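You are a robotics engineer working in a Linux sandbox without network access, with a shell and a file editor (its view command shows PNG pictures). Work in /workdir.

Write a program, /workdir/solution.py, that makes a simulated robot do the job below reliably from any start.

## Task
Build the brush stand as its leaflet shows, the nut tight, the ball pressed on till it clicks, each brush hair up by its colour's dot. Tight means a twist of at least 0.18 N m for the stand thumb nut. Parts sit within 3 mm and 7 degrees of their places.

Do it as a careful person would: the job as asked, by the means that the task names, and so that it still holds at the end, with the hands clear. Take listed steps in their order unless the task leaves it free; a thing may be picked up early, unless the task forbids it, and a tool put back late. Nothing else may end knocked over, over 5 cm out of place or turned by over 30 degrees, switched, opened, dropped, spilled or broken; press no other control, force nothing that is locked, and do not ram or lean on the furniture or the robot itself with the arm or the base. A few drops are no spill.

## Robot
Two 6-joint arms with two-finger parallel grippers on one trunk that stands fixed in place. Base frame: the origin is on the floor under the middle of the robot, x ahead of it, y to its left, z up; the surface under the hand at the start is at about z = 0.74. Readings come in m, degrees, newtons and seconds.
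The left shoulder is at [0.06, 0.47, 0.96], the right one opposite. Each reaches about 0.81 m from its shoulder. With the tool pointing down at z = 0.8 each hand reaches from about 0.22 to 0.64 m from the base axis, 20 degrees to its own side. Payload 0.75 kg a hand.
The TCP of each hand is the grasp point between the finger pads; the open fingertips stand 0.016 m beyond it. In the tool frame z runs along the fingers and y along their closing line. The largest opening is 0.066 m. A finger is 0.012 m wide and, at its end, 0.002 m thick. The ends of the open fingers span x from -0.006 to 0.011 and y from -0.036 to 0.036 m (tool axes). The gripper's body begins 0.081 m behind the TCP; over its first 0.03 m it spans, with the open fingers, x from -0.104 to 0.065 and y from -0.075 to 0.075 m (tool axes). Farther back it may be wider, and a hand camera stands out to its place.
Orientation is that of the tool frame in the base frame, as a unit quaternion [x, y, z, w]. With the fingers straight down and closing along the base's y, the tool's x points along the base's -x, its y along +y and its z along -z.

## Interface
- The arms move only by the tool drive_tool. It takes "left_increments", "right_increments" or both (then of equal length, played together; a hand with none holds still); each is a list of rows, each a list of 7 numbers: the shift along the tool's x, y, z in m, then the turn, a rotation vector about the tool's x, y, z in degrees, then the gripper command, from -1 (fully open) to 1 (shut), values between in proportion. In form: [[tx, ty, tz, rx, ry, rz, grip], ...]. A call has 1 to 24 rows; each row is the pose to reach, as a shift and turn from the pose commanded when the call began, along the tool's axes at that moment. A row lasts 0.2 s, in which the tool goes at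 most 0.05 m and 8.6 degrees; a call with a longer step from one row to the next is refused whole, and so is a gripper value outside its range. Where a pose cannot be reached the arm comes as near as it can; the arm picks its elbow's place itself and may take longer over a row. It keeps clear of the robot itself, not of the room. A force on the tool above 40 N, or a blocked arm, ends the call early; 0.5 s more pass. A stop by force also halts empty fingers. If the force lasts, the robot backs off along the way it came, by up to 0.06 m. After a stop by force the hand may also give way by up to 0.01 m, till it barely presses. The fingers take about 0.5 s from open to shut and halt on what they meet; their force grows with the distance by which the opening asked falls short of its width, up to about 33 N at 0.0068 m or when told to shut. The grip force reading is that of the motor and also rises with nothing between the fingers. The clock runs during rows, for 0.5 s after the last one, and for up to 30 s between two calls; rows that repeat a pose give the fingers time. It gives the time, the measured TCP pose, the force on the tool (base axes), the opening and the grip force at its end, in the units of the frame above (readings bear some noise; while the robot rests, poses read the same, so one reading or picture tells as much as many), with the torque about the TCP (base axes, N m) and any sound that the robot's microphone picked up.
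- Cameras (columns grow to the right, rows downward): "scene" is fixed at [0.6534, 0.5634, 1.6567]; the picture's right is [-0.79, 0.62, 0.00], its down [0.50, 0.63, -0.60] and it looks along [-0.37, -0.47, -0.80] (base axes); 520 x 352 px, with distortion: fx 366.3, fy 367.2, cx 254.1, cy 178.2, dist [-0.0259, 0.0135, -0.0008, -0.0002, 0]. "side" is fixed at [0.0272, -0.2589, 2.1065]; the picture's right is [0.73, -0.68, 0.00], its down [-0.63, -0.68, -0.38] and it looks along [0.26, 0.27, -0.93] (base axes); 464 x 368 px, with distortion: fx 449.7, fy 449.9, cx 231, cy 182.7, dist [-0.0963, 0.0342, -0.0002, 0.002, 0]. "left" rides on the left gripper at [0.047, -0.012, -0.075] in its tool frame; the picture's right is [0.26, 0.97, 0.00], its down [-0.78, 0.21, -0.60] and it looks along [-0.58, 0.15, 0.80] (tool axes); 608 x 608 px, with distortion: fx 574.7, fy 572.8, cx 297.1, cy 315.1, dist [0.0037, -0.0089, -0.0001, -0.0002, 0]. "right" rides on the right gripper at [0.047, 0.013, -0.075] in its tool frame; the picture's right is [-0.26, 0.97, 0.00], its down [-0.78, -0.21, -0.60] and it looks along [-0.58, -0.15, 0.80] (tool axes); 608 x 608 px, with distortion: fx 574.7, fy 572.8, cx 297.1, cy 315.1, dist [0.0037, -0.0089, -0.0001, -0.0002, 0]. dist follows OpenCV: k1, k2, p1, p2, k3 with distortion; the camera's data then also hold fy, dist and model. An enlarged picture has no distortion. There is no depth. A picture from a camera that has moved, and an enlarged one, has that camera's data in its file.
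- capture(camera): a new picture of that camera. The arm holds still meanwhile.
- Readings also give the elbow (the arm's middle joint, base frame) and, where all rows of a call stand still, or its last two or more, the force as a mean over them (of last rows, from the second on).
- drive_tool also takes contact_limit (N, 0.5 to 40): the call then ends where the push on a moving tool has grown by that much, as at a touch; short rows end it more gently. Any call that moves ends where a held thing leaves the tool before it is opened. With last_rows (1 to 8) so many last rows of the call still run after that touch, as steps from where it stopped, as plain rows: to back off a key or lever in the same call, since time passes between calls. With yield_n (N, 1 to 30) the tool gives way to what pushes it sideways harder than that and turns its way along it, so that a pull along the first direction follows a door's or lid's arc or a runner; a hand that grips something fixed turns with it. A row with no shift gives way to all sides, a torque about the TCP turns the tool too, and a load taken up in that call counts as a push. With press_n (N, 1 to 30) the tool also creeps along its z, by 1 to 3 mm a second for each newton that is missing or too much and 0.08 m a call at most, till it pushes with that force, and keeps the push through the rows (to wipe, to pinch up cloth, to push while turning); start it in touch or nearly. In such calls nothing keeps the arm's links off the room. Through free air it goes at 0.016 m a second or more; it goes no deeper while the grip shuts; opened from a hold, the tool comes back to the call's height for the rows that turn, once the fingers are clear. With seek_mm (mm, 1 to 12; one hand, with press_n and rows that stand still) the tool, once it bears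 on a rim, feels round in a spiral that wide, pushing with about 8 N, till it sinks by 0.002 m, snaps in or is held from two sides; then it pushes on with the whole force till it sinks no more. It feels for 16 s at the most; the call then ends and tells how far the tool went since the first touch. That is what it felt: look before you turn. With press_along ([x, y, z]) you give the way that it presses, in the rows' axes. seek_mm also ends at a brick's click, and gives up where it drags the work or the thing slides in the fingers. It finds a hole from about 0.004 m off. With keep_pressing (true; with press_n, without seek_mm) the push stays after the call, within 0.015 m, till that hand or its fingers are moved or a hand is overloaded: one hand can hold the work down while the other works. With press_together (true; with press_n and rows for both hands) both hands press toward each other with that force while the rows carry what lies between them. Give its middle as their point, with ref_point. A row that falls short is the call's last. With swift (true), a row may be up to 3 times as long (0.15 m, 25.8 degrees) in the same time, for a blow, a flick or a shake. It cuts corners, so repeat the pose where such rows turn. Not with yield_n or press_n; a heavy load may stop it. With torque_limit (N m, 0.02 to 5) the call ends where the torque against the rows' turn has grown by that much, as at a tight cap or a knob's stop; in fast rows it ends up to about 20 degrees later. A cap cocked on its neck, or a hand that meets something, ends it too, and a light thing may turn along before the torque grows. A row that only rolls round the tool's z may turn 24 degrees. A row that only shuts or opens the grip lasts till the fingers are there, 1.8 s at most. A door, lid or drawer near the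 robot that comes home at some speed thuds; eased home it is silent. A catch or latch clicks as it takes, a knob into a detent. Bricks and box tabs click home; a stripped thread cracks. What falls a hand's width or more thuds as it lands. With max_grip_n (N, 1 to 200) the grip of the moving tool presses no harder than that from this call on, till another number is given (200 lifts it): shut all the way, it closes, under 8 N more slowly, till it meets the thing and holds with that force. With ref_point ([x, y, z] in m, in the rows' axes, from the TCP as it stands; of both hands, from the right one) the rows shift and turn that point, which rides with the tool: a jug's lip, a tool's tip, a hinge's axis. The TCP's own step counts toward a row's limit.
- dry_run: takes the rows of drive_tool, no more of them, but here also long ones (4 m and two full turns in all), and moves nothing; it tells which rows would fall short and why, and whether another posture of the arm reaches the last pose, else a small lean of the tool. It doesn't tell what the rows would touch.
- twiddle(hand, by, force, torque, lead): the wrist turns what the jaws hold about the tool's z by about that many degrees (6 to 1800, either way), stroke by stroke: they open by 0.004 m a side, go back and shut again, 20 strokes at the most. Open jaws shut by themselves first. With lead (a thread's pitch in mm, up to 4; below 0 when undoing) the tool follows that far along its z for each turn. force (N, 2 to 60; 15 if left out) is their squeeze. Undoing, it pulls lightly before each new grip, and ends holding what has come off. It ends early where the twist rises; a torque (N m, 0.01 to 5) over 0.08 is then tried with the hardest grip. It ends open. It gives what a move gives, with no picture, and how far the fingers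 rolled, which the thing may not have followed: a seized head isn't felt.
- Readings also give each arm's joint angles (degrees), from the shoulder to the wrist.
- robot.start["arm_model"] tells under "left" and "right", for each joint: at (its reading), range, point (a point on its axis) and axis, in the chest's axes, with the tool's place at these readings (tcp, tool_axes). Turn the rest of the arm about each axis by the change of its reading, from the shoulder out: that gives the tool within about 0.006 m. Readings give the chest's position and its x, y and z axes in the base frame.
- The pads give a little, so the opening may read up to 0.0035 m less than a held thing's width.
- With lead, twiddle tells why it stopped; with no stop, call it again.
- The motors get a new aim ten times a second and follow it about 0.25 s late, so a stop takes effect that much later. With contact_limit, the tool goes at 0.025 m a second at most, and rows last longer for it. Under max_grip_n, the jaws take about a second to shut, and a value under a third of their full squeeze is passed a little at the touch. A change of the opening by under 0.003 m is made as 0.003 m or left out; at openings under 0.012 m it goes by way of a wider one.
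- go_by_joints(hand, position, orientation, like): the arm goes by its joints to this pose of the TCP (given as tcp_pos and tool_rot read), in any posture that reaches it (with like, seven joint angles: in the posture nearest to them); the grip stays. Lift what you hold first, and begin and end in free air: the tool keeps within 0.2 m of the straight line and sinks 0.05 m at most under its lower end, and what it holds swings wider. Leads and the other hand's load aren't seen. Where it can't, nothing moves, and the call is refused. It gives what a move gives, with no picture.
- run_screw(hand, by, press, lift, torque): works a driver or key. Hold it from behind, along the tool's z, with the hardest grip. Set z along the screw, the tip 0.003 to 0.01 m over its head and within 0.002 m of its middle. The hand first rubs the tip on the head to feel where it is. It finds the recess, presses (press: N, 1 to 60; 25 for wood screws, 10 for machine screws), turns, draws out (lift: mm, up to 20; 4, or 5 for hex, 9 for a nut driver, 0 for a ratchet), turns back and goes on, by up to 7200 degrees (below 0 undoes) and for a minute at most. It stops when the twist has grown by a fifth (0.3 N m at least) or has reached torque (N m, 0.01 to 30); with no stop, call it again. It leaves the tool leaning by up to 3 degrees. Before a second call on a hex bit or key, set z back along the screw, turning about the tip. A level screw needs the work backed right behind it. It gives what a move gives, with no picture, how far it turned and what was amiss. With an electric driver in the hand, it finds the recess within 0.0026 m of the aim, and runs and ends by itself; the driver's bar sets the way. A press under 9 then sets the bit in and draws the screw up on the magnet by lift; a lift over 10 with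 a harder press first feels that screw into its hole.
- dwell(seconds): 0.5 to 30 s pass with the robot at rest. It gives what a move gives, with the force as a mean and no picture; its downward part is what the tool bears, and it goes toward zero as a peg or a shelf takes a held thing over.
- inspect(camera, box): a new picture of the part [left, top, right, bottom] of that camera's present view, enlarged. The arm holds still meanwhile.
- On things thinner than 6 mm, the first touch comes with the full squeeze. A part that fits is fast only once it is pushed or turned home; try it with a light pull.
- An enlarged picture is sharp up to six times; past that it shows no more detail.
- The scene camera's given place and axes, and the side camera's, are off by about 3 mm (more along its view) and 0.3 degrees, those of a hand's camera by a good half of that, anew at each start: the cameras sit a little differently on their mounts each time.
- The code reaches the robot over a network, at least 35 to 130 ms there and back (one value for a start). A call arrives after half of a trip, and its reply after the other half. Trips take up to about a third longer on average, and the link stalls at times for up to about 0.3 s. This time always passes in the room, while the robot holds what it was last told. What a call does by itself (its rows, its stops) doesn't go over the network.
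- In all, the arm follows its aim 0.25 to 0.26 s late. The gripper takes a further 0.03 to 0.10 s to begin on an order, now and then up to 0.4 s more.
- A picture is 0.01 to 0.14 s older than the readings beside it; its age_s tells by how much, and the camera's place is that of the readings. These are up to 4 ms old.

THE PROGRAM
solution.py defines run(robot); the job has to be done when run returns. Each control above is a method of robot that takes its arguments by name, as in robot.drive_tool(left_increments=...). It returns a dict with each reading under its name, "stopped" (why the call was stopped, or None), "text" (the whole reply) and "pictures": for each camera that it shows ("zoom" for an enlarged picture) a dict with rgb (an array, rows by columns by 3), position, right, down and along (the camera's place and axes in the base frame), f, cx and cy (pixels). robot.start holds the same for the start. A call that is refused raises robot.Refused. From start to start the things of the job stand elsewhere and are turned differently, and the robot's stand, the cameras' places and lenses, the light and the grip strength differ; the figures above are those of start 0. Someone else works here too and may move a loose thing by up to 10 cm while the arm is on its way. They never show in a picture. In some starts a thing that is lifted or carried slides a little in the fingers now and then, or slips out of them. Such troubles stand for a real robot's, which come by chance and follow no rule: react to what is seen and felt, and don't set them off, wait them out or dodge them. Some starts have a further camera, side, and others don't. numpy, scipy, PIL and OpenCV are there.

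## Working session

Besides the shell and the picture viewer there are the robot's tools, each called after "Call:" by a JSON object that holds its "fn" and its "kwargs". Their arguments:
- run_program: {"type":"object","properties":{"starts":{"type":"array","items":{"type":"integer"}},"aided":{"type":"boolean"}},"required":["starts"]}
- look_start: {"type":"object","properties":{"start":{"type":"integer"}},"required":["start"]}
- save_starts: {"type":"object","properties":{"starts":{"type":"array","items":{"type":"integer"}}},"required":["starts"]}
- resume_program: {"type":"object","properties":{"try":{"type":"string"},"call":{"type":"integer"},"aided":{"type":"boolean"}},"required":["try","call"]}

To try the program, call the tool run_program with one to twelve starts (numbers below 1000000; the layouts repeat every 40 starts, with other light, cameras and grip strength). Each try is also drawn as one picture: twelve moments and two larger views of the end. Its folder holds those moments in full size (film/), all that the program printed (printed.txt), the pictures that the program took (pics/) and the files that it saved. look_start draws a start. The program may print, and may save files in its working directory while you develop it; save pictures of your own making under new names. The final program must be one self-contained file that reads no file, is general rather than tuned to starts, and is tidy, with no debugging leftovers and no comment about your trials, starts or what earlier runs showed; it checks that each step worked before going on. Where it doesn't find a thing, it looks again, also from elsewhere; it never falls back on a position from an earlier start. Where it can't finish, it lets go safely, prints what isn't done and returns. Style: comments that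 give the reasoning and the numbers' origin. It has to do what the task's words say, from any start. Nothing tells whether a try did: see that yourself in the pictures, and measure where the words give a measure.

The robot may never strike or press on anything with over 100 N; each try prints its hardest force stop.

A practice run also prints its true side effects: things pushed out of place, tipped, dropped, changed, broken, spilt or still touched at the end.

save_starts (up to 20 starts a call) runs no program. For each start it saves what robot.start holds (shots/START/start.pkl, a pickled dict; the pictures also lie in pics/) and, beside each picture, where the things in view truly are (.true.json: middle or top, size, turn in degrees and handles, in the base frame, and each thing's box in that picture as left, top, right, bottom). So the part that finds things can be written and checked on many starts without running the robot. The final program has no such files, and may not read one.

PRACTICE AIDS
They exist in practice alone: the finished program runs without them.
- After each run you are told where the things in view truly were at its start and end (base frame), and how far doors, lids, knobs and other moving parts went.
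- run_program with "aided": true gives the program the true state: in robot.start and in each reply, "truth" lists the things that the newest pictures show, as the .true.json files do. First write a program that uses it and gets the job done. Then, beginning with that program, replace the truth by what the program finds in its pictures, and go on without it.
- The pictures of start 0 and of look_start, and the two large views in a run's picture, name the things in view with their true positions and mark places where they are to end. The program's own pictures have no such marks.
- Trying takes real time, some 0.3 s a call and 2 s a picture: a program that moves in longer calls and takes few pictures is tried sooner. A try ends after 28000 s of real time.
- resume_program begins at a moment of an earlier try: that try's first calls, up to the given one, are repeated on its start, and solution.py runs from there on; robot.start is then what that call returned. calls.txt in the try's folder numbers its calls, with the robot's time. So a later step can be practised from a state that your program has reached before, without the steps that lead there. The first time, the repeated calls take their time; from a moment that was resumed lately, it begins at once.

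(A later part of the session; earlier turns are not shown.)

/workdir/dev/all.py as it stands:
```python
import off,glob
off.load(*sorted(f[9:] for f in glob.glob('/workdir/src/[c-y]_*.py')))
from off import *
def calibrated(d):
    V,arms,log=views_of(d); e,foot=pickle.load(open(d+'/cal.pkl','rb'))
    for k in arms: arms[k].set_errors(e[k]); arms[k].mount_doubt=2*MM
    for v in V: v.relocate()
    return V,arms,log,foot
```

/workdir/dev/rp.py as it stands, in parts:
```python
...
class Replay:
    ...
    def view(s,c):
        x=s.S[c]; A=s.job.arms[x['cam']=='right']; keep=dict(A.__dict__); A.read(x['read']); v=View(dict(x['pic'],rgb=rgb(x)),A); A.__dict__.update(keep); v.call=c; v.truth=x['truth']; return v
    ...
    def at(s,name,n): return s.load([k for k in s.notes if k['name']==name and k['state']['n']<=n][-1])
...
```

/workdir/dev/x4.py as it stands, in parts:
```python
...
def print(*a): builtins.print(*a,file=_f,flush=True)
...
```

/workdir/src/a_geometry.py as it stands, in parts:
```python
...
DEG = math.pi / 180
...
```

```bash
cd /workdir && cat src/e_arm.py src/b_kinematics.py
```

```text
# ---------------------------------------------------------------------------
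# One arm: where it truly is, and moving it there without touching anything
# ---------------------------------------------------------------------------

# How far the readings may be out, as standard deviations: six joint zeros, the
# shoulder's place (3) and lean (2), the camera's place (3) and turn (3) on the hand.
ERROR_SIZES = np.r_[[0.4 * DEG] * 3, [2 * DEG] * 3, [4 * MM] * 3, [0.5 * DEG] * 2, [1.5 * MM] * 3, [0.15 * DEG] * 3]
# A joint rests off its command by a sag per N m of weight, and stops short of
# it by a friction band (both from commands against readings in free air).
SAG = np.array([0, 0.165, 0.1, 0.75, 0.3, 0.7]) * DEG
BAND = np.array([0.08, 0.3, 0.3, 0.16, 0.19, 0.18]) * DEG
BAND_PER_LOAD = np.array([0, 0.065, 0.03, 0, 0, 0]) * DEG


class Trouble(Exception):
    """A step did not work; it may be tried again."""


@functools.lru_cache(maxsize=None)
def hand_balls(opening_mm, sign):
    """The hand as balls (x, y, z, radius) in the tool's frame, from pictures of it by the other hand."""
    balls = [(x, y, -86, 17) for x in (-11, 7) for y in range(-64, 65, 16)]
    balls += [(0, 0, -115, 36), (0, 0, -150, 32), (0, 0, -180, 32), (0, 0, -205, 32)]
    balls += [(-38, 0, -114, 15), (-68, 0, -120, 28), (-90, 0, -112, 28)]
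    balls += [(35, -8 * sign, -90, 9), (54, -13 * sign, -82, 14)]
    balls += [(x, sense * (opening_mm / 2 + 14), -64, 14) for x in (-13, 3, 19) for sense in (-1, 1)]
    balls = list(np.array(balls) * MM)
    for sense, height in itertools.product((-1, 1), (16, 13, 9, 5, 0, -5, -11, -17, -24, -31, -39, -47, -55)):
        corners = finger_corners(opening_mm * MM, sense, height * MM)
        for start, end in zip(corners, np.roll(corners, 1, axis=0)):
            count = math.ceil(norm(end - start) / (7 * MM))
            balls += [(*point, 0) for point in np.linspace(start, end, count, endpoint=False)]
    return np.array(balls)


def gap(balls, things):
    """The least distance from these balls to those things."""
    least = 1.0
    for thing in things:
        local = (balls[:, :3] - thing.frame[:3, 3]) @ thing.frame[:3, :3]
        near = ((local - thing.shape.middle) ** 2).sum(1) < (thing.shape.size + balls[:, 3] + min(least, 0.03)) ** 2
        if near.any():
            least = min(least, (thing.shape.distance(local[near]) - balls[near, 3]).min())
    return least


class Arm:
    def __init__(self, robot, side, obstacles):
        self.robot, self.side, self.obstacles = robot, side, obstacles
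        self.sign = 1 if side == "left" else -1
        self.senses = np.array([-self.sign, 1, 1, -self.sign, 1, -self.sign])
        start = robot.start
        self.shoulder = np.round(np.add(start["chest position"], start["arm_model"][side]["point"][1]), 3)
        self.set_errors(np.zeros(len(ERROR_SIZES)))
        self.heard_snap = False
        self.read(start)
        self.mount = inverse(self.reported) @ camera_pose(start["pictures"][side])
        self.mount_doubt = 4 * MM
        self.gains = np.ones(3)
        self.other = None
        self.grip = -1.0
        self.load, self.in_hand = None, None
        self.command, self.aim, self.trend = self.joints, self.joints, np.zeros(6)
        self.command_known = False
        self.unlucky = []

    # -- where the arm is

    def read(self, reply):
        self.reported = pose(Rotation.from_quat(reply[f"{self.side}_tool_rot"]).as_matrix(),
                             reply[f"{self.side}_tcp_pos"])
        self.joints = np.delete(reply[f"{self.side}_joint angles"], 2) * DEG * self.senses
        self.opening = reply[f"{self.side}_grip_width"]
        self.twist = reply[f"{self.side}_moment"][2]
        self.heard_snap |= "snap" in str(reply.get("heard"))

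    def set_errors(self, errors):
        self.errors = errors
        self.base = pose(turn([*errors[9:11], 0]), self.shoulder + errors[6:9])

    def nominal(self, joints):
        return shifted(links(joints)[0], self.shoulder)

    def forward(self, joints):
        return self.base @ links(joints + self.errors[:6])[0]

    def corrected(self, reported, joints):
        """The true pose for a reported one; the pose reading is finer than the joints'."""
        return self.forward(joints) @ inverse(self.nominal(joints)) @ reported

    @property
    def tool(self):
        return self.corrected(self.reported, self.joints)

    @property
    def true_mount(self):
        return nudged(self.mount, self.errors[11:])

    # -- planning

    def solutions(self, tool):
        return [read for joints in postures(inverse(self.base) @ tool) if spare(read := joints - self.errors[:6]) > 0]

    def reach(self, tool, near=None):
        """The posture for a pose, nearest to near or else least twisted; None if there is none."""
        near = np.zeros(6) if near is None else near
        return min(self.solutions(tool), key=lambda joints: abs(joints - near).sum(), default=None)

    def straight(self, joints, goal, step=5 * MM):
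        """Postures along the straight way from these joints to a pose; None if the arm can't follow it."""
        start = self.forward(joints)
        move = difference(goal, start)
        count = max(1, math.ceil(max(norm(move[:3]), 0.1 * norm(move[3:])) / step))
        path = [joints]
        for k in range(1, count + 1):
            path.append(self.reach(nudged(start, move * k / count), path[-1]))
            # A jump means that the wrist flips or passes its straight, singular posture.
            if path[-1] is None or abs(path[-1] - path[-2]).max() > 4 * DEG + 1.2 * DEG * step / MM:
                return None
        return path[1:]

    def arc(self, joints, centre, angle):
        """Postures that turn the tool about the upright through centre, as far as the arm can follow."""
        start, path = self.forward(joints), [joints]
        for part in np.linspace(0, angle, math.ceil(abs(angle) / (6 * DEG)) + 1)[1:]:
            step = self.straight(path[-1], pose(about_z(part), centre) @ shifted(start, -centre), 15 * MM)
            if step is None:
                break
            path += step
        return path[1:]

    def looking(self, target, distance, azimuth, tilt, roll=0.0, row=-0.22):
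        """The pose that shows the target in the upper part of the picture, clear of the fingers."""
        rotation = tool_axes(azimuth, tilt, roll)
        return pose(rotation, target - rotation @ apply(self.mount, distance * unit(np.array([0, row, 1.0]))))

    def balls(self, joints, opening=None, carried=None):
        """The arm beyond its plinth, the hand and what it carries (a shape and its pose in the hand) as balls."""
        tool, elbow, wrist, _ = links(joints + self.errors[:6])
        hand = hand_balls(round((self.opening if opening is None else opening) / MM), self.sign)
        if carried:
            hand = np.vstack([hand, np.pad(apply(carried[1], carried[0].skin), ((0, 0), (0, 1)))])
        limbs = np.vstack([np.linspace(0.6 * elbow, elbow, 3), np.linspace(elbow, wrist, 10)])
        points = apply(self.base, np.vstack([apply(tool, hand[:, :3]), limbs]))
        return np.c_[points, np.r_[hand[:, 3], [0.045] * 3, [0.032] * 10]]

    def bulk(self, joints):
        return Thing(f"{self.side} arm", Cluster(self.balls(joints, carried=self.carried)), np.eye(4))

    def surroundings(self):
        """All that the arm must keep off, the other arm included."""
        return self.obstacles() + [self.other.bulk(self.other.joints)]

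    @property
    def carried(self):
        return (self.load.shape, self.in_hand) if self.load else None

    def route(self, goal):
        """Corners of a free way to a posture; None if none is found.

        The direct way is tried first, then ways with the shoulder raised. Failing these, two trees
        grow from the ends into open air till they meet: straight up and back, then by chance steps.
        """
        def room(joints):
            return gap(self.balls(joints, carried=self.carried), things)

        @functools.lru_cache(maxsize=None)
        def clear(a, b):
            a, b = np.array(a), np.array(b)
            count = 2 + int(abs(b - a) @ (0.6, 0.6, 0.45, 0.2, 0.22, 0.12) / 0.015)
            for joints in np.linspace(a, b, count)[np.argsort(np.arange(count) % 5, kind="stable")]:
                # Lagging joints stray by a centimetre, so keep 2 cm, but less where an end is that tight.
                place = self.forward(joints)[:3, 3]
                if room(joints) < min(0.02, *(there - MM + 0.15 * norm(place - end) for end, there in ends)):
                    return False
            return True

        def free(*corners):
            return all(clear(tuple(a), tuple(b)) for a, b in itertools.pairwise(sparing_wrist(corners)))

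        def node(path):
            return min(room(path[-1]), 0.04) + 0.1 * min(self.forward(path[-1])[2, 3] - TABLE, 0.35), path

        def trunks(end):
            yield 0, [end]
            for direction in (Z, -self.forward(end)[:3, 2]):
                path = [end]
                for _ in range(10):
                    step = self.straight(path[-1], shifted(self.forward(path[-1]), 14 * MM * direction), 15 * MM)
                    if not step or room(step[-1]) < min(room(end) - MM, 8 * MM):
                        break
                    yield node(path := path + step)

        def branch(tree):
            return max(tree, key=lambda item: item[0] + chance.normal(0, 0.01))[1]

        things, start, chance = self.surroundings(), self.joints, np.random.default_rng(0)
        ends = [(self.forward(end)[:3, 3], min(room(end), max(room(bent(end, end)), 5 * MM))) for end in (start, goal)]
        lifts = np.pad([(0, 0), (-7, 0), (-14, 8), (-22, 4), (-38, 18)], ((0, 0), (1, 3))) * DEG
        for a, b in sorted(itertools.product(range(5), repeat=2), key=sum):
            if free(*(way := [start, *np.clip([start + lifts[a], goal + lifts[b]], LOWEST, HIGHEST), goal])):
                return sparing_wrist(way)[1:]
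        trees = list(trunks(start)), list(trunks(goal))
        for _, tree in itertools.product(range(500), trees):
            path = branch(tree)
            step = chance.uniform(0.1, 1) * chance.normal(lifts[1], np.array([12, 10, 15, 25, 20, 30]) * DEG)
            if free(path[-1], joints := np.clip(path[-1] + step, LOWEST, HIGHEST)):
                tree.append(node(path + [joints]))
                early, late = (branch(side) for side in trees)
                if free(early[-1], late[-1]):
                    rest, way = early + late[::-1], [start]
                    while len(rest) > 1:
                        rest = next(rest[k:] for k in range(len(rest) - 1, 0, -1) if k == 1 or free(rest[0], rest[k]))
                        way.append(rest[0])
                    return sparing_wrist(way)[1:]
        return None

    # -- moving

    def jump(self, goal):
        """Go to a near posture by the joints. Unlike rows, this needs no knowledge of the last command."""
        joints = goal - SAG * gravity_torques(goal)
        tool = self.nominal(joints)
        self.check(joints, self.robot.go_by_joints(
            hand=self.side, position=tool[:3, 3].tolist(), orientation=Rotation.from_matrix(tool[:3, :3]).as_quat().tolist(),
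            like=np.insert(joints * self.senses / DEG, 2, 0).tolist()))
        self.aim, self.command_known = goal, True

    def check(self, command, reply):
        """Take in a move's reply. If it stopped, fell short or took another posture, the command is unknown."""
        self.read(reply)
        self.command = command
        if reply["stopped"] or "out of reach" in reply["text"] or abs(self.joints - command).max() > 20 * DEG:
            self.command, self.aim, self.command_known = self.joints, self.joints, False
            raise Trouble(reply["stopped"] or f"the {self.side} arm did not get there")

    def follow(self, path, pace=1.0, rest=2, push=0.0, **options):
        """Drive through these postures, leading each joint by its sag and friction.

        push is a force with which the fingertips are to bear down.
        """
        commands = [self.command]
        for joints in path:
            step = joints - self.aim
            self.trend = np.where(abs(step) > 0.02 * DEG, np.sign(step), self.trend)
            self.aim = joints
            load = gravity_torques(joints, push)
            goal = joints - SAG * load + self.trend * (BAND + BAND_PER_LOAD * abs(load))
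            commands += self.rows_between(commands[-1], goal, pace)
        self.send(commands[1:] + commands[-1:] * rest, **options)

    def rows_between(self, start, goal, pace):
        """A joint move cut into rows that keep under a row's 0.05 m and 8.6 degrees."""
        count = 1
        while True:
            rows = np.linspace(start, goal, count + 1)
            poses = [self.nominal(joints) for joints in rows]
            steps = np.linalg.norm(np.reshape([difference(a, b) for a, b in zip(poses, poses[1:])], (-1, 2, 3)), axis=2)
            excess = max(*steps.max(0) / (0.04, 8 * DEG), abs(goal - start).max() / count / (14 * DEG)) / pace
            if excess <= 1:
                return list(rows[1:])
            count = math.ceil(count * excess)

    def send(self, commands, **options):
        for begin in range(0, len(commands), 24):
            batch = commands[begin:begin + 24]
            back = inverse(self.nominal(self.command))
            steps = [back @ self.nominal(joints) for joints in batch]
            rows = [[*step[:3, 3].tolist(), *(turn_vector(step) / DEG).tolist(), self.grip] for step in steps]
            self.check(batch[-1], self.robot.drive_tool(**{f"{self.side}_increments": rows}, **options))

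    def travel(self, goal):
        """Go to a posture through free air. Rows can't bend the wrist through straight, so that is left to a jump."""
        if not self.command_known:
            self.jump(self.joints)
        corners = [] if np.allclose(goal, self.aim) else self.route(goal)
        if corners is None:
            raise Trouble(f"no free way for the {self.side} arm")
        for _, (corner, *rest) in itertools.groupby(corners, key=lambda joints: joints[4] > 0):
            if corner[4] * self.aim[4] < 0:
                self.jump(corner)
            self.follow([corner, *rest], pace=0.8)

    def slide(self, goal, step=5 * MM, **options):
        """Go straight to a pose, a step to a row."""
        path = self.straight(self.aim, goal, step)
        if path is None:
            raise Trouble(f"the {self.side} arm can't go straight there")
        self.follow(path, **options)

    @property
    def aimed(self):
        return self.forward(self.aim)

    def move_to(self, goal, step=5 * MM, **options):
        """Slide to a pose, allowing for the amount by which the tool now misses its aim."""
        self.slide(nudged(goal, difference(self.aimed, self.tool)), step, **options)

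    def move_by(self, shift, step=5 * MM, **options):
        self.slide(shifted(self.aimed, shift), step, **options)

    def home_in(self, goal, tolerance):
        """Bring the load to a pose from above.

        Each arrival scatters by half a millimetre, and friction spoils small corrections.
        So it arrives anew, always from the same side, until one arrival is good.
        """
        aim = goal @ inverse(self.in_hand)
        run_up = 12 * MM * Z + 4 * MM * np.cross(Z, unit(goal[:3, 3] - self.shoulder))
        for attempt in range(1, 11):
            self.slide(shifted(aim, run_up), 7 * MM, rest=0)
            self.slide(aim, 3 * MM, rest=0)
            here = self.tool @ self.in_hand
            miss = difference(goal, here)
            if max(norm(miss[:2]) / tolerance, abs(miss[2]) / (2.5 * MM), norm(miss[3:]) / (1.5 * DEG)) < 0.4 + 0.07 * attempt:
                return
            aim = nudged(here, miss * max(1 / attempt, 0.4)) @ inverse(here) @ aim

    def wiggle(self, radius):
        """Once round a small level circle, which frees the joints' friction and a part on a chamfer."""
        ring = [shifted(self.aimed, shift) for shift in circle(0 * Z, radius, 8)[0]]
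        self.follow([joints for goal in ring if (joints := self.reach(goal, self.aim)) is not None] + [self.aim])

    def park(self):
        """Draw back in front of the own shoulder, out of the other arm's way."""
        self.travel(self.reach(pose(tool_axes(0, 0), self.shoulder + (0.2, 0, 0.12))))

    def open(self, width=WIDEST):
        grip = float(max(1 - 2 * width / WIDEST, -1))
        if grip != self.grip:
            self.grip = grip
            self.send([self.command] * 2)

    def shut(self):
        self.grip = 1.0
        self.send([self.command] * 4)

    def holds(self, part):
        """Whether the shut fingers stand as wide as the part; their pads give by up to 3.5 mm."""
        return self.grip == 1 and -4.5 * MM < self.opening - part.width < 1.5 * MM

    # -- looking

    def look(self):
        return View(self.robot.capture(camera=self.side)["pictures"][self.side], self)

    def look_closely(self, point, radius):
        """An enlarged picture of a ball of this radius about the point."""
        picture = self.robot.start["pictures"][self.side]
        width = picture["rgb"].shape[1]
        local = apply(inverse(self.tool @ self.true_mount), point)
        scale = picture["f"] / max(local[2], 0.02)
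        # Six times is as much as the camera resolves.
        half = int(np.clip(radius * scale, width / 12, width / 2))
        x, y = np.clip(local[:2] * scale + (picture["cx"], picture["cy"]), half, width - half).astype(int).tolist()
        reply = self.robot.inspect(camera=self.side, box=[x - half, y - half, x + half, y + half])
        return View(reply["pictures"]["zoom"], self)


# ---------------------------------------------------------------------------
# The arm's kinematics, about its shoulder (lengths and ranges: arm_model)
# ---------------------------------------------------------------------------

UPPER_ARM = np.array([0.05955, 0.0, 0.3])
FOREARM = 0.3
HAND = 0.1997
WIDEST = 0.066
FINGER_TIP = 16 * MM
FINGER_MIDDLE = 2.7 * MM
# The stretched arm spans 0.606 m; the last 5 mm are left for corrections.
LONGEST_SPAN = 0.601
# The joints' ranges, less the degree by which commands lead. The shoulder sags a degree beyond its command.
# The elbow is kept 10 degrees from straight, where it might fold the wrong way.
LOWEST = np.array([-174, -101, 21, -174, -104, -174]) * DEG
HIGHEST = np.array([174, 71, 175, 174, 125, 174]) * DEG


def about_z(angle):
    c, s = math.cos(angle), math.sin(angle)
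    return np.array([[c, -s, 0.0], [s, c, 0.0], [0.0, 0.0, 1.0]])


def about_y(angle):
    c, s = math.cos(angle), math.sin(angle)
    return np.array([[c, 0.0, s], [0.0, 1.0, 0.0], [-s, 0.0, c]])


def links(joints):
    """The tool's pose, the elbow, the wrist and the six joint axes."""
    waist = about_z(joints[0])
    upper = waist @ about_y(joints[1])
    fore = upper @ about_y(joints[2]) @ about_z(joints[3])
    hand = fore @ about_y(joints[4]) @ about_z(joints[5])
    elbow = upper @ UPPER_ARM
    wrist = elbow + FOREARM * fore[:, 2]
    axes = np.array([Z, waist[:, 1], waist[:, 1], fore[:, 2], fore[:, 1], hand[:, 2]])
    return pose(hand, wrist + HAND * hand[:, 2]), elbow, wrist, axes


def postures(tool):
    """The two elbow-up postures that put the tool at this pose, if it is within reach."""
    x, y, z = tool[:3, 3] - HAND * tool[:3, 2]
    out = math.hypot(x, y)
    span = math.hypot(out, z)
    if span > LONGEST_SPAN or out < 0.07:
        return []
    upper, crook = math.hypot(UPPER_ARM[0], UPPER_ARM[2]), math.atan2(UPPER_ARM[0], UPPER_ARM[2])
    bend = math.acos((span ** 2 - upper ** 2 - FOREARM ** 2) / (2 * upper * FOREARM))
    waist = math.atan2(y, x)
    shoulder = math.atan2(out, z) - math.atan2(FOREARM * math.sin(bend), upper + FOREARM * math.cos(bend)) - crook
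    elbow = bend + crook
    rest = (about_z(waist) @ about_y(shoulder + elbow)).T @ tool[:3, :3]
    roll, pitch = math.atan2(rest[1, 2], rest[0, 2]), math.acos(max(-1.0, min(1.0, rest[2, 2])))
    spin = math.atan2(rest[2, 1], -rest[2, 0])
    return np.array([[waist, shoulder, elbow, roll, pitch, spin],
                     [waist, shoulder, elbow, wrap(roll + math.pi), -pitch, wrap(spin + math.pi)]])


def spare(path):
    """The least angle that is left to a joint's stop."""
    return np.minimum(path - LOWEST, HIGHEST - path).min()


def bent(joints, like):
    """The same posture with the wrist bent by at least 10 degrees, to the side that it has in like."""
    sense = math.copysign(1, like[4])
    return np.r_[joints[:4], sense * max(sense * joints[4], 10 * DEG), joints[5]]


def sparing_wrist(corners):
    """A way through these postures on which only the wrist's pitch moves while the wrist is nearly straight.

    The robot is given poses, and there these don't tell how the forearm is to roll.
    """
    way = [corners[0]]
    for a, b in zip(corners, corners[1:]):
        crossing = [bent(a + (b - a) * a[4] / (a[4] - b[4]), end) for end in (a, b)] if a[4] * b[4] < 0 else []
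        for joints in (bent(a, a), *crossing, bent(b, b), b):
            if not np.array_equal(joints, way[-1]):
                way.append(joints)
    return way


def gravity_torques(joints, push=0.0):
    """What the links' weight puts on each joint, in N m, while the fingertips push down with that force.

    The masses are those usual for an arm of this size.
    """
    tool, elbow, wrist, axes = links(joints)
    weights = np.r_[9.81 * np.array([0.0, 0.79, 0.32, 0.41, 0.115, 0.59]), -push]
    middles = np.array([0 * elbow, 0.69 * elbow, elbow + 0.35 * (wrist - elbow), elbow + 0.84 * (wrist - elbow),
                        *apply(tool, [(0, 0, -0.153), (-0.024, 0, -0.078), (FINGER_MIDDLE, 0, FINGER_TIP)])])
    pivots = np.array([0 * elbow, 0 * elbow, elbow, wrist, wrist, wrist])
    levers = np.array([weights[k:] @ (middles[k:] - pivots[k]) for k in range(6)])
    return axes[:, 1] * levers[:, 0] - axes[:, 0] * levers[:, 1]
```

```bash
cd /workdir && cat dev/rp.py; cat > /tmp/a.py <<'E'
from rp import *
r=Replay('052_start181')
for n in r.notes:
    if n['name']=='confirm' and 320<n['call']<340: print({k:(v if k in('name','call','args') else '..') for k,v in n.items()})
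E
./py /tmp/a.py
```

```text
"""offline replay: R=Replay('033_start54'); job,args=R.at('find',170); R.view(call)"""
from all import *
import off
exec('def state'+open('/workdir/dev/t_dbg.py').read().split('def state')[1].split('def restore')[0],off.__dict__); set_state=off.set_state
class Replay:
    def __init__(s,run):
        S,s.log=shots('/workdir/runs/'+run); s.S={x['call']:x for x in S}; s.job=Job(Fake(s.log))
        s.notes=[l[1] for l in s.log if l[0]=='note' and 'state' in l[1]]
    def view(s,c):
        x=s.S[c]; A=s.job.arms[x['cam']=='right']; keep=dict(A.__dict__); A.read(x['read']); v=View(dict(x['pic'],rgb=rgb(x)),A); A.__dict__.update(keep); v.call=c; v.truth=x['truth']; return v
    def load(s,k):
        set_state(s.job,k['state']); N={p.name:p for p in s.job.parts}; N.update({a.side:a for a in s.job.arms})
        return s.job,[[s.view(c) for c in a] if isinstance(a,list) else N.get(a) for a in k['args']]
    def at(s,name,n): return s.load([k for k in s.notes if k['name']==name and k['state']['n']<=n][-1])
    def views(s,a,b): return [s.view(c) for c in s.S if a<=c<=b]Traceback (most recent call last):
  File "/tmp/a.py", line 4, in <module>
    if n['name']=='confirm' and 320<n['call']<340: print({k:(v if k in('name','call','args') else '..') for k,v in n.items()})
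                                    ~^^^^^^^^
KeyError: 'call'
```

```bash
cd /workdir && cat > /tmp/a.py <<'E'
from rp import *
r=Replay('052_start181')
job,args=r.at('confirm',325)
for c in (324,327,330,332,335,337):
    v=r.view(c); print(c,v.eye.round(3),(v.joints/DEG).round(0))
print([ (t['name'],t) for t in r.S[324]['truth'] if 'long' in t['name']])
E
./py /tmp/a.py; ls runs/052_start181/film; sed -n 1,200p dev/t_dbg.py
```

```text
324 [0.251 0.668 0.959] [ 46.   0. 125. -19.  82. 160.]
327 [0.012 0.158 0.957] [-100.    2.  122.   12.   80. -148.]
330 [0.25  0.667 0.96 ] [ 46.  -0. 125. -19.  82. 160.]
332 [0.253 0.668 0.982] [ 46.  -2. 123. -19.  86. 159.]
335 [0.014 0.158 0.982] [-100.   -0.  119.   12.   85. -146.]
337 [0.181 0.345 0.985] [-21. -19. 144. -18.  64. -40.]
[('long sleeve', {'name': 'long sleeve', 'centre': [0.199, 0.376, 0.751], 'size': [0.023, 0.023, 0.034], 'yaw': -93.0, 'tilt': 90, 'foot_top_z': [0.738, 0.765]})]
00_0s.png
01_39s.png
02_79s.png
03_146s.png
04_211s.png
05_295s.png
06_375s.png
07_521s.png
08_764s.png
09_952s.png
10_1115s.png
11_1292s.png
_N=[0]
def show(v,shape,fr,text='',others=()):
    im=v.rgb.copy()
    for c in cv2.findContours(v.free,1,1)[0]: cv2.polylines(im,[c],True,(0,160,255),1)
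    if shape is not None and fr is not None:
        P,px,n=v.outline(shape,fr,others)
        if len(px):
            o,c=edge_offsets(v,px,n,2)
            for u,oo,cc in zip(px,o,c): cv2.circle(im,(int(u[0]*16),int(u[1]*16)),28,(0,255,0) if cc>0 and abs(oo)<1 else (255,0,255),-1,cv2.LINE_AA,4)
    text='%d %s'%(v.call,text)
    cv2.putText(im,text,(8,30),0,1,(0,0,0),5);cv2.putText(im,text,(8,30),0,1,(255,255,0),2)
    cv2.imwrite('dbg_%04d_%s.jpg'%(v.call,text.split()[1]),cv2.resize(im,(608,608))[...,::-1],[1,80])
def state(job):
    return dict(n=Log.n,foot=job.foot.frame,job={k:getattr(job,k) for k in('board','tight','clicked','foot_doubtful')},fix=[(t.name,t.shape.half*2,t.frame,t.close,t.paint) for t in job.fixtures if t.name!='plinth'],
        parts=[dict(frame=p.frame,fitted=p.fitted,close=p.close,doubtful=p.doubtful,taken=p.taken) for p in job.parts],
        arms=[dict({k:getattr(a,k) for k in('errors','mount','mount_doubt','gains','grip','in_hand','command','aim','trend','command_known','heard_snap','joints','reported','opening')},load=a.load and job.parts.index(a.load)) for a in job.arms])
def set_state(job,st):
    job.foot.frame=st['foot']; job.fixtures=[Thing(n,(Slab if n in('table','board') else Block)(s),f,c,p) for n,s,f,c,p in st['fix']]+furniture()[2:]; job.__dict__.update(st['job'])
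    for p,s in zip(job.parts,st['parts']): p.__dict__.update(s)
    for a,s in zip(job.arms,st['arms']):
        a.__dict__.update(s); a.set_errors(a.errors); a.load=None if s['load'] is None else job.parts[s['load']]
def restore(robot,run,n):
    """the job as it was on entering the first traced method at call n of that run"""
    log=pickle.load(open('/workdir/runs/%s/log.pkl'%run,'rb'))
    robot.start=dict(robot.start,**{k:log[0][2][k] for k in('chest position','arm_model')}); 
    robot.start['pictures']={c:dict(p,rgb=np.zeros((608,608,3),np.uint8)) for c,p in log[0][2]['pictures'].items()}
    robot.log[0]=('start',{},robot.strip(robot.start))
    job=Job(robot); set_state(job,[l[1]['state'] for l in log if l[0]=='note' and l[1].get('state',{}).get('n')==n][0]); return job
_F=[]; _fit=Fit.__init__
def _f(s,shape,guess,views,doubt,others=(),**k): _fit(s,shape,guess,views,doubt,others,**k); s.args=(shape,views,others); _F.append(s)
Fit.__init__=_f
_view=View.__init__
def _v(s,p,a): _view(s,p,a); s.call=Log.n
View.__init__=_v
_T={}
def vs_truth(job,p,frame):
    for l in job.robot.log[-12:]:
        for t in l[2].get('truth') or (): _T[t['name']]=t
    t=[t for k,t in _T.items() if p.name.replace(' brush','-handled') in k]; f=_T.get('brush stand foot')
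    if frame is None: return 'None'
    own='lean %.0f'%(between(frame[:3,2],Z)/DEG)+(' yaw %.1f'%(wrap(heading(frame[:,0]),90*DEG)/DEG) if p.keyed else '')
    if not t or not f: return own+' at %s'%((apply(frame,p.shape.middle)-job.foot.frame[:3,3])*1e3).round().astype(int).tolist()
    o=(job.foot.frame[:3,3]-f['centre'])*(1,1,0)
    return 'err %s %s/T%s'%(((apply(frame,p.shape.middle)-o-t[0]['centre'])*1e3).round(1).tolist(),own,t[0]['tilt'])+(',%.0f'%wrap(t[0]['yaw'],90) if p.keyed else '')
def trace(cls,name,after=None,note=True):
    old=getattr(cls,name)
    def new(s,*a,**k):
        if note: s.robot.note(name=name,args=[getattr(x,'name',None) or getattr(getattr(x,'part',None),'name',None) or getattr(x,'side',None) or ([v.call for v in x] if isinstance(x,list) and isinstance(x[0],View) else None) for x in a],state=state(s))
        _F.clear(); t=time.process_time(); n=Log.n; before=[x.in_hand for x in getattr(s,'arms',())]
        try: r=old(s,*a,**k)
        except (Trouble,ValueError,cv2.error) as e:
            if not isinstance(e,Trouble) and not hasattr(e,'told'):
                import traceback; say('EXCEPTION',traceback.format_exc()[-600:])
            if not hasattr(e,'told'):
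                e.told=1; say('TROUBLE in',name,':',e,[round(f.support,2) for f in _F[-3:]])
                if _F and name in('measure','watch','stand_shift'):
                    f=max(_F,key=lambda f:f.hits); [show(v,f.args[0],f.frame,'BAD '+name,f.args[2]) for v in f.args[1]]
            raise
        if after: after(s,r,*a,**k,cpu=time.process_time()-t,n=Log.n-n,before=before)
        return r
    setattr(cls,name,new)
def _the(frame): return [f for f in _F if np.allclose(f.frame[:3,:3],frame[:3,:3],atol=1e-9)][-1]
def _m(s,r,part,views,*a,**k):
    f=_the(part.frame); say('  measure %.2f/%d'%(f.support,f.count),vs_truth(s,part,f.frame),'h %.1f'%((f.frame-s.place_of(part))[2,3]*1e3)); [show(v,part.shape,f.frame,'measure %.2f'%f.support,f.args[2]) for v in views[-1-(views[0].arm is not views[-1].arm):]]
def _w(s,r,arm,views,before,**k):
    f=_the(arm.load.frame); d=difference(arm.in_hand,before[s.arms.index(arm)])
    say('  watch %.2f/%d'%(f.support,f.count),'SLID' if f is not _F[0] else '',(d[:3]*1e3).round(1),(d[3:]/DEG).round(1),vs_truth(s,arm.load,f.frame)); [show(v,arm.load.shape,f.frame,'watch %.2f'%f.support,f.args[2]) for v in views]
def _s(s,r,view,**k): f=_F[-1]; say('  stand %.2f/%d'%(f.support,f.count),(r*1e3).round(1))
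def _c(s,r,part,cpu,n,**k):
    if n: f=_F[-1] if not r else _the(part.frame); say(' confirm',part.name,r,'%.2f'%f.support,vs_truth(s,part,f.frame),'cpu %.0f'%cpu); [show(v,part.shape,f.frame,'confirm',f.args[2]) for v in f.args[1]]
def _p(s,r,part,cpu,**k):
    if r is None: return say('NO PLAN',part.name,'cpu %.0f'%cpu)
    if len(r)==1: return say('PLAN LAST RESORT',part.name,r[0].arm.side,'askew %.2f strain %.1f crowd %.1f cpu %.0f'%(r[0].hold[2,1],r[0].strain,r[0].crowding,cpu))
    a,b=r; say('PLAN',part.name,a.arm.side,'slant',a.grip.slant,'shallow'*a.grip.shallow,'floor %.0f'%(a.grip.floor*1e3)*bool(a.grip.floor!=part.floor),'strain %.1f %.1f crowd %.1f %.1f'%(a.strain,b.strain,a.crowding,b.crowding),'' if norm((b.frame-s.place_of(part))[:2,3])<.005 else 'HALT %s lean %.0f'%(b.frame[:2,3].round(3),between(b.frame[:3,2],Z)/DEG),'cpu %.0f'%cpu)
def _find(s,r,parts,views,*a,cpu,**k): say('FIND cpu %.0f'%cpu,'missing',[p.name for p in parts if p.frame is None],[(p.name,vs_truth(s,p,p.frame)) for p in parts if len(parts)==1])
trace(Job,'measure',_m); trace(Job,'watch',_w); trace(Job,'stand_shift',_s); trace(Job,'confirm',_c); trace(Job,'plan',_p); trace(Job,'find',_find)
trace(Job,'pick',lambda s,r,st,**k: say('  picked %.1f'%(st.arm.opening*1e3),[l[2][st.arm.side+'_finger_force'] for l in s.robot.log[-1:]]))
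trace(Job,'lower',lambda s,r,arm,h,n,**k: say('  lower',r,n,'calls','%.1f'%(((arm.tool@arm.in_hand)[2,3]-h)*1e3),(difference(arm.tool@arm.in_hand,s.place_of(arm.load))[:2]*1e3).round(1)))
trace(Job,'stroke',lambda s,r,*a,**k: say('  stroke %.2f'%r),False)
trace(Arm,'home_in',lambda s,r,g,t,n,**k: say('  home_in',n//2,(difference(g,s.tool@s.in_hand)[:3]*1e3).round(1)),False)
trace(Arm,'wiggle',lambda s,r,*a,**k: say('  wiggle'),False)
trace(Arm,'travel',None,False)
trace(Job,'locate_stand',lambda s,r,**k: say(' locate_stand %.2f'%_F[-1].support,s.foot.frame[:2,3]*1e3))
trace(Job,'survey',lambda s,r,**k: say('survey',s.foot.frame[:2,3]*1e3))
trace(Job,'locate_stand',lambda s,r,**k: say('holes',[vs_truth(s,p,p.frame) for p in(s.sockets,s.guide)],'%.1f'%(heading(s.foot.frame[:,0])/DEG)))
for _n in('fit','tighten','true_up','press_ball','recover','take_stock','review'): trace(Job,_n,lambda s,r,*a,_n=_n,**k: say('DONE',_n,*[p.name for p in a[:1]]))
for _n in('place','approach','locate','hover','let_go','post_watcher','stance_at','put_down'): trace(Job,_n)
trace(Job,'hole_shift',lambda s,r,*a,**k: say('  hole %.2f'%_F[-1].support,(r*1e3).round(1)))
```

```bash
cd /workdir && sed -n 1,290p src/j_job.py
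```

```text
# ---------------------------------------------------------------------------
# The job
# ---------------------------------------------------------------------------

class Job(Bench):
    def __init__(self, robot):
        super().__init__(robot)
        self.tight = self.clicked = False
        # A picture in which next to nothing is found can leave a fit without a solution.
        self.mishaps = (Trouble, robot.Refused, ValueError, cv2.error)
        self.taken_from = self.trouble = None

    # -- planning a move

    def free_poses(self, part, rotation):
        """A few poses of a part, so turned, with 3 cm of room round it on the board; those handiest for both arms first."""
        spots, frame = apply(self.board, grid(BOARD_SIDES, 15 * MM).reshape(-1, 3)), resting(part.shape, rotation, 0 * Z)
        points = spots[:, None] + apply(frame, part.shape.skin[::5])
        room = (np.divide(BOARD_SIDES, 2) - abs(apply(inverse(self.board), points)[..., :2])).min(2) + 15 * MM
        for thing in self.others(part):
            if not isinstance(thing.shape, Slab):
                room = np.minimum(room, thing.shape.distance(apply(inverse(thing.frame), points)))
        chosen = []
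        for spot in sorted(spots[room.min(1) > 30 * MM],
                           key=lambda spot: sum((norm(spot - arm.shoulder) - 0.45) ** 2 for arm in self.arms)):
            if len(chosen) < 6 and all(norm(spot - other) > 0.08 for other in chosen):
                chosen.append(spot)
        return [shifted(frame, spot) for spot in chosen]

    def halts(self, part, lean):
        """Poses with this lean in which a part can be put down for a while."""
        if part.slender and not lean:
            holes = [self.place_of(brush)[:3, 3] for brush in self.brushes if self.guide.fitted and brush is not part]
            return [pose(position=hole + part.drop * Z) for hole in (*holes, *rack_holes(self.board))]
        # Left leaning sideways or towards the robot, it is easy to take again from its top end.
        return [frame for azimuth in ((90, 180, 270) if lean else (0,))
                for frame in self.free_poses(part, about_z(azimuth * DEG) @ about_y(lean))]

    def move_home(self, part, frames):
        """The two stances of a move from one of these poses to the part's place; None if no grip suits both."""
        seat = shifted(self.place_of(part), part.drop * Z)
        for shallow in (False, True):
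            grips = [Grip(slant, part.floor, shallow) for slant in part.slants]
            if move := best_move(stances(self.arms, part, frames, grips), stances(self.arms, part, [seat], grips)):
                return move
        return None

    def move_to_halt(self, part, frames, leans, suits):
        """The same for a move to a halt that suits. For that any slant will do, and other places along the part."""
        offsets = (0, -33, 32, -63) if part.slender else (0,) if part is self.ball else (0, -3, 3)
        # Of a nut that lies on its head, the fingertips reach only the upper part.
        floor = part.floor - 5 * MM * (part is self.nut and frames[0][2, 2] < -0.5)
        # Fingers that run along a brush can't back away from it.
        slants, unsuited = [slant for slant in range(-170, 180, 10) if 20 <= abs(slant) <= 160 or not part.slender], []
        for offset, shallow in [(0, False)] + [(offset, True) for offset in offsets]:
            grips = [Grip(slant, floor + offset * MM, shallow) for slant in slants]
            starts = [start for start in stances(self.arms, part, frames, grips) if start.crowding < math.inf]
            for lean in leans if starts else ():
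                ends = stances(self.arms, part, self.halts(part, lean), sorted({start.grip for start in starts}))
                while move := best_move(starts, [end for end in ends if end.frame.tobytes() not in unsuited]):
                    if suits(move[1].frame):
                        return move
                    unsuited.append(move[1].frame.tobytes())
        return None

    def plan(self, part):
        """A part's next move, on a way to its place with as few halts as can be; None if there is none."""
        def by_one_halt(frames):
            return self.move_to_halt(part, frames, part.rests if part.slender else [0], lambda frame: self.move_home(part, [frame]))

        if not self.move_home(part, [shifted(self.place_of(part), part.drop * Z)]):
            return None
        frames = part.either_way()
        # The lean of a nut or ball is known well enough only when it stands on its flat.
        direct = part not in (self.nut, self.ball) or part.axis[2] > 0.94
        move = direct and self.move_home(part, frames) or by_one_halt(frames)
        if move or part.slender:
            return move
        return (self.move_to_halt(part, frames, part.rests[1:], lambda frame: by_one_halt([frame]))
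                or self.any_move(part, lambda frame: True))

    def any_move(self, part, suits):
        """A move to a halt that suits, however the part then lies. Failing that, a mere start: the halt is left open."""
        move = self.move_to_halt(part, part.either_way(), part.rests, suits)
        if not (move or part.slender or part.keyed) and (start := last_resort(self.arms, part)):
            return [start]
        return move

    @contextlib.contextmanager
    def supposing(self, frames):
        """For planning: as if these parts were in these poses."""
        real = {part: part.frame for part in frames}
        try:
            for part in frames:
                part.frame = frames[part]
            yield
        finally:
            for part in real:
                part.frame = real[part]

    def blockers(self, part):
        """A move that a part would have without some of the others, and those others."""
        def without(others):
            with self.supposing({other: shifted(other.frame, -Z) for other in others}):
                return self.plan(part)

        blockers = [other for other in self.others(part) if other in self.parts and (other.slender or not other.fitted)]
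        move = without(blockers)
        for other in sorted(blockers, key=lambda other: (not other.slender, -norm(other.middle - part.middle))) if move else ():
            rest = [thing for thing in blockers if thing is not other]
            if better := (without(rest) if any(stance.needs(other, other.frame) for stance in move) else move):
                move, blockers = better, rest
        if not (move and blockers):
            for arm in self.arms:
                arm.unlucky.clear()
            raise Trouble(f"no grip reaches the {part.name}")
        return move, blockers

    def stance_at(self, part, slants, swing_by=0.0, shallow=False):
        """The best stance at a fitted part from which the hand can also turn so far either way about the post."""
        def free(stance, angle):
            path = stance.arm.arc(stance.joints, self.foot.middle, angle)
            return (len(path) >= abs(angle) / (6 * DEG) and strain([stance.joints, *path]) < 3
                    and all(gap(stance.arm.balls(joints, stance.opening), strangers) > 10 * MM for joints in path))

        strangers = [thing for thing in self.others(part) if not thing.close]
        for stance in sorted(stances(self.arms, part, [part.frame], [Grip(slant, part.floor, shallow) for slant in slants]),
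                             key=lambda stance: stance.strain + 0.03 * abs(stance.grip.slant - slants[0])):
            if stance.crowding < math.inf and free(stance, swing_by) and free(stance, -swing_by):
                return stance
        raise Trouble(f"no grip reaches the {part.name}")

    # -- picking and placing

    def approach(self, stance):
        """Put the open fingers round a part, looking twice on the way in."""
        arm, part = stance.arm, stance.part
        part.frame, part.doubtful = stance.frame, True
        arm.other.park()
        arm.open(stance.opening + 10 * MM)
        arm.travel(stance.behind)
        views = [arm.look()]
        self.measure(part, views, 8 * MM)
        moved = difference(part.frame @ stance.hold, stance.frame @ stance.hold)
        if norm(moved[:3]) > 6 * MM or norm(moved[3:]) > 10 * DEG:
            raise Trouble(f"the {part.name} has been moved")
        arm.open(stance.opening)
        arm.slide(behind(part.frame @ stance.hold, 14 * MM), 7 * MM)
        views.append(arm.look())
        self.measure(part, views, 2 * MM)
        arm.move_to(part.frame @ stance.hold)

    def pick(self, start):
        arm, part = start.arm, start.part
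        self.approach(start)
        if start.grip.shallow:
            arm.follow([arm.aim], push=2.5)
        arm.shut()
        if not arm.holds(part):
            raise Trouble(f"the fingers missed the {part.name}")
        arm.load, self.taken_from = part, start.frame
        arm.in_hand = between_pads(inverse(arm.tool) @ part.frame, part is self.ball and start.grip.roll != 0)
        part.taken = True
        arm.move_by(start.lift * Z, 7 * MM)

    def post_watcher(self, end, tip):
        """Have the other arm look on from the side, for a hand's own camera can't see a brush's tip."""
        arm, side = end.arm, (end.frame @ end.hold)[:3, 1]
        room = [arm.bulk(joints) for joints in (end.above, end.joints, end.behind)]
        arm.other.open()
        arm.other.travel(vantage(arm.other, [tip + rise * Z for rise in (5 * MM, 30 * MM, 60 * MM)], self.obstacles() + room[:1],
                                 lambda direction: 3 * (1 - abs(direction @ side)) + 2 * abs(direction[2] + 0.45), room))

    def views_of(self, arm, part, point):
        """A picture by the working hand and, of a brush, one by the arm that looks on."""
        return [arm.look()] + ([arm.other.look_closely(point + 30 * MM * Z, 80 * MM)] if part.slender else [])

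    def hover(self, end, goal, lift):
        """Bring the load over its goal by eye; that goal as it was seen is returned."""
        arm, part = end.arm, end.part
        # The rod's chamfer takes in a bore from 1.4 mm off, and the holes a brush's tip from 2 to 3 mm.
        tolerance = 1.3 * MM if part.slender else 0.9 * MM if self.at_stand(goal) else 4 * MM
        for _ in range(4):
            part.frame = arm.tool @ arm.in_hand
            views = self.views_of(arm, part, goal[:3, 3] + lift)
            self.watch(arm, views)
            # To make up for more than this, the hand would leave the room that was planned for it.
            if between(arm.in_hand[:3, 2], end.hold[2, :3]) > 14 * DEG:
                raise Trouble(f"the {part.name} has swivelled in the fingers")
            seen = self.as_seen(part, goal, views[-1])
            miss = difference(shifted(seen, lift), part.frame)
            if norm(miss[:2]) < 1.2 * tolerance and abs(miss[2]) < 3 * MM and norm(miss[3:]) < 2.5 * DEG:
                break
            arm.home_in(shifted(seen, lift), tolerance)
        return seen

    def lower(self, arm, height):
        """Lower the load to a height. False if it sticks on the way.

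        The arm gives by about 1 mm a newton, so its lag behind the aim tells of a touch far better than the force does.
        """
        free, wiggles = difference(arm.tool, arm.aimed)[2], 0
        for _ in range(50):
            left = (arm.tool @ arm.in_hand)[2, 3] - height
            lag = difference(arm.tool, arm.aimed)[2] - free
            if left < 1.2 * MM and lag > 1.5 * MM or left < -1 * MM:
                return True
            wiggles = wiggles + 1 if lag > 3 * MM else 0
            if wiggles > 6:
                break
            if wiggles:
                arm.wiggle(min(wiggles, 3) * 0.8 * MM)
            else:
                arm.move_by(-min(8 * MM, left + 3 * MM - lag) * Z, 4 * MM, rest=0)
        return False

    def place(self, end, azimuth):
        """Carry the load, held from this azimuth, to its end stance, lower it there, let go and look at it."""
        arm, part = end.arm, end.part
        # The part may be turned about its axis to suit the grip at this end.
        goal = end.frame @ pose(about_z((end.azimuth - azimuth) * DEG))
        lift = headroom(part, goal, self.obstacles()) * Z
        arm.travel(end.above)
        if part.slender:
            self.post_watcher(end, goal[:3, 3] + lift)
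        # Along its line of sight the onlooker can't judge the tip, so that is where to search.
        search = 2 * MM * part.slender * level(heading(goal[:3, 3] - arm.other.tool[:3, 3]))
        for sense in (0, -1, 1):
            height = self.hover(end, goal, lift + sense * search)[2, 3]
            # On open ground, a load that sticks is as good as down.
            if self.lower(arm, height) or norm(lift) < 4 * MM:
                break
            if in_rack(part, arm.tool @ arm.in_hand):
                # It stands on the step in the hole, where it will keel over a little.
                self.let_go(arm, end.opening)
                self.locate(part)
                return
            arm.move_by(lift + (height + 8 * MM - (arm.aimed @ arm.in_hand)[2, 3]) * Z)
        else:
            raise Trouble(f"the {part.name} sticks on its way down")
        self.let_go(arm, end.opening)
        self.measure(part, views := self.views_of(arm, part, goal[:3, 3] + lift + 30 * MM * Z), 4 * MM)
        if part.keyed:
            # Held in the hand, a dish or disc hides the stand.
            self.as_seen(part, goal, views[-1])

    def let_go(self, arm, opening):
        if part := arm.load:
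            part.frame = arm.tool @ arm.in_hand
            if not arm.holds(part):
                part.frame = resting(part.shape, part.frame[:3, :3], ground(part.middle, self.obstacles()))
        arm.load = None
        arm.open(opening)
        arm.slide(behind(arm.aimed, BACK_OFF), 8 * MM)

    def in_place(self, part):
        seat = self.place_of(part)
        miss = part.middle - apply(seat, part.shape.middle)
        lean = min(between(frame[:3, 2], Z) for frame in part.either_way())
        return norm(miss[:2]) < (6 if part.slender else 3) * MM and -3 * MM < miss[2] < part.drop + 2.5 * MM and lean < 7 * DEG

    def carry(self, start, end=None):
        with wary_of(start):
            self.pick(start)
        if end:
            with wary_of(end):
                self.place(end, start.azimuth)
        else:
            self.put_down(start.arm)

    def put_down(self, arm):
        """Put a load down as it now sits in the hand, back where it was or at any halt."""
        part = arm.load
        arm.other.park()
        azimuth, grip = grip_of(arm.in_hand)
        choices = [self.halts(part, lean) for lean in (*part.rests, between((arm.tool @ arm.in_hand)[:3, 2], Z))]
        # A small part is better off upright in the open than as it lay.
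        choices.insert(0 if part.slender or part.keyed else len(choices), [self.taken_from])
        for frames in choices:
            for end in sorted(stances([arm], part, frames, [grip]), key=lambda end: end.strain):
                if end.crowding < math.inf:
                    with wary_of(end):
                        self.place(end, azimuth)
                    return
        raise Trouble(f"there is no place for the {part.name}")

    def set_aside(self, part, wanted):
        """Put a part where it is out of the way of the wanted move. If brushes hem it in, they have to go first."""
        def move_off(thing):
            return self.any_move(thing, lambda frame: not any(stance.needs(thing, frame) for stance in wanted)
```

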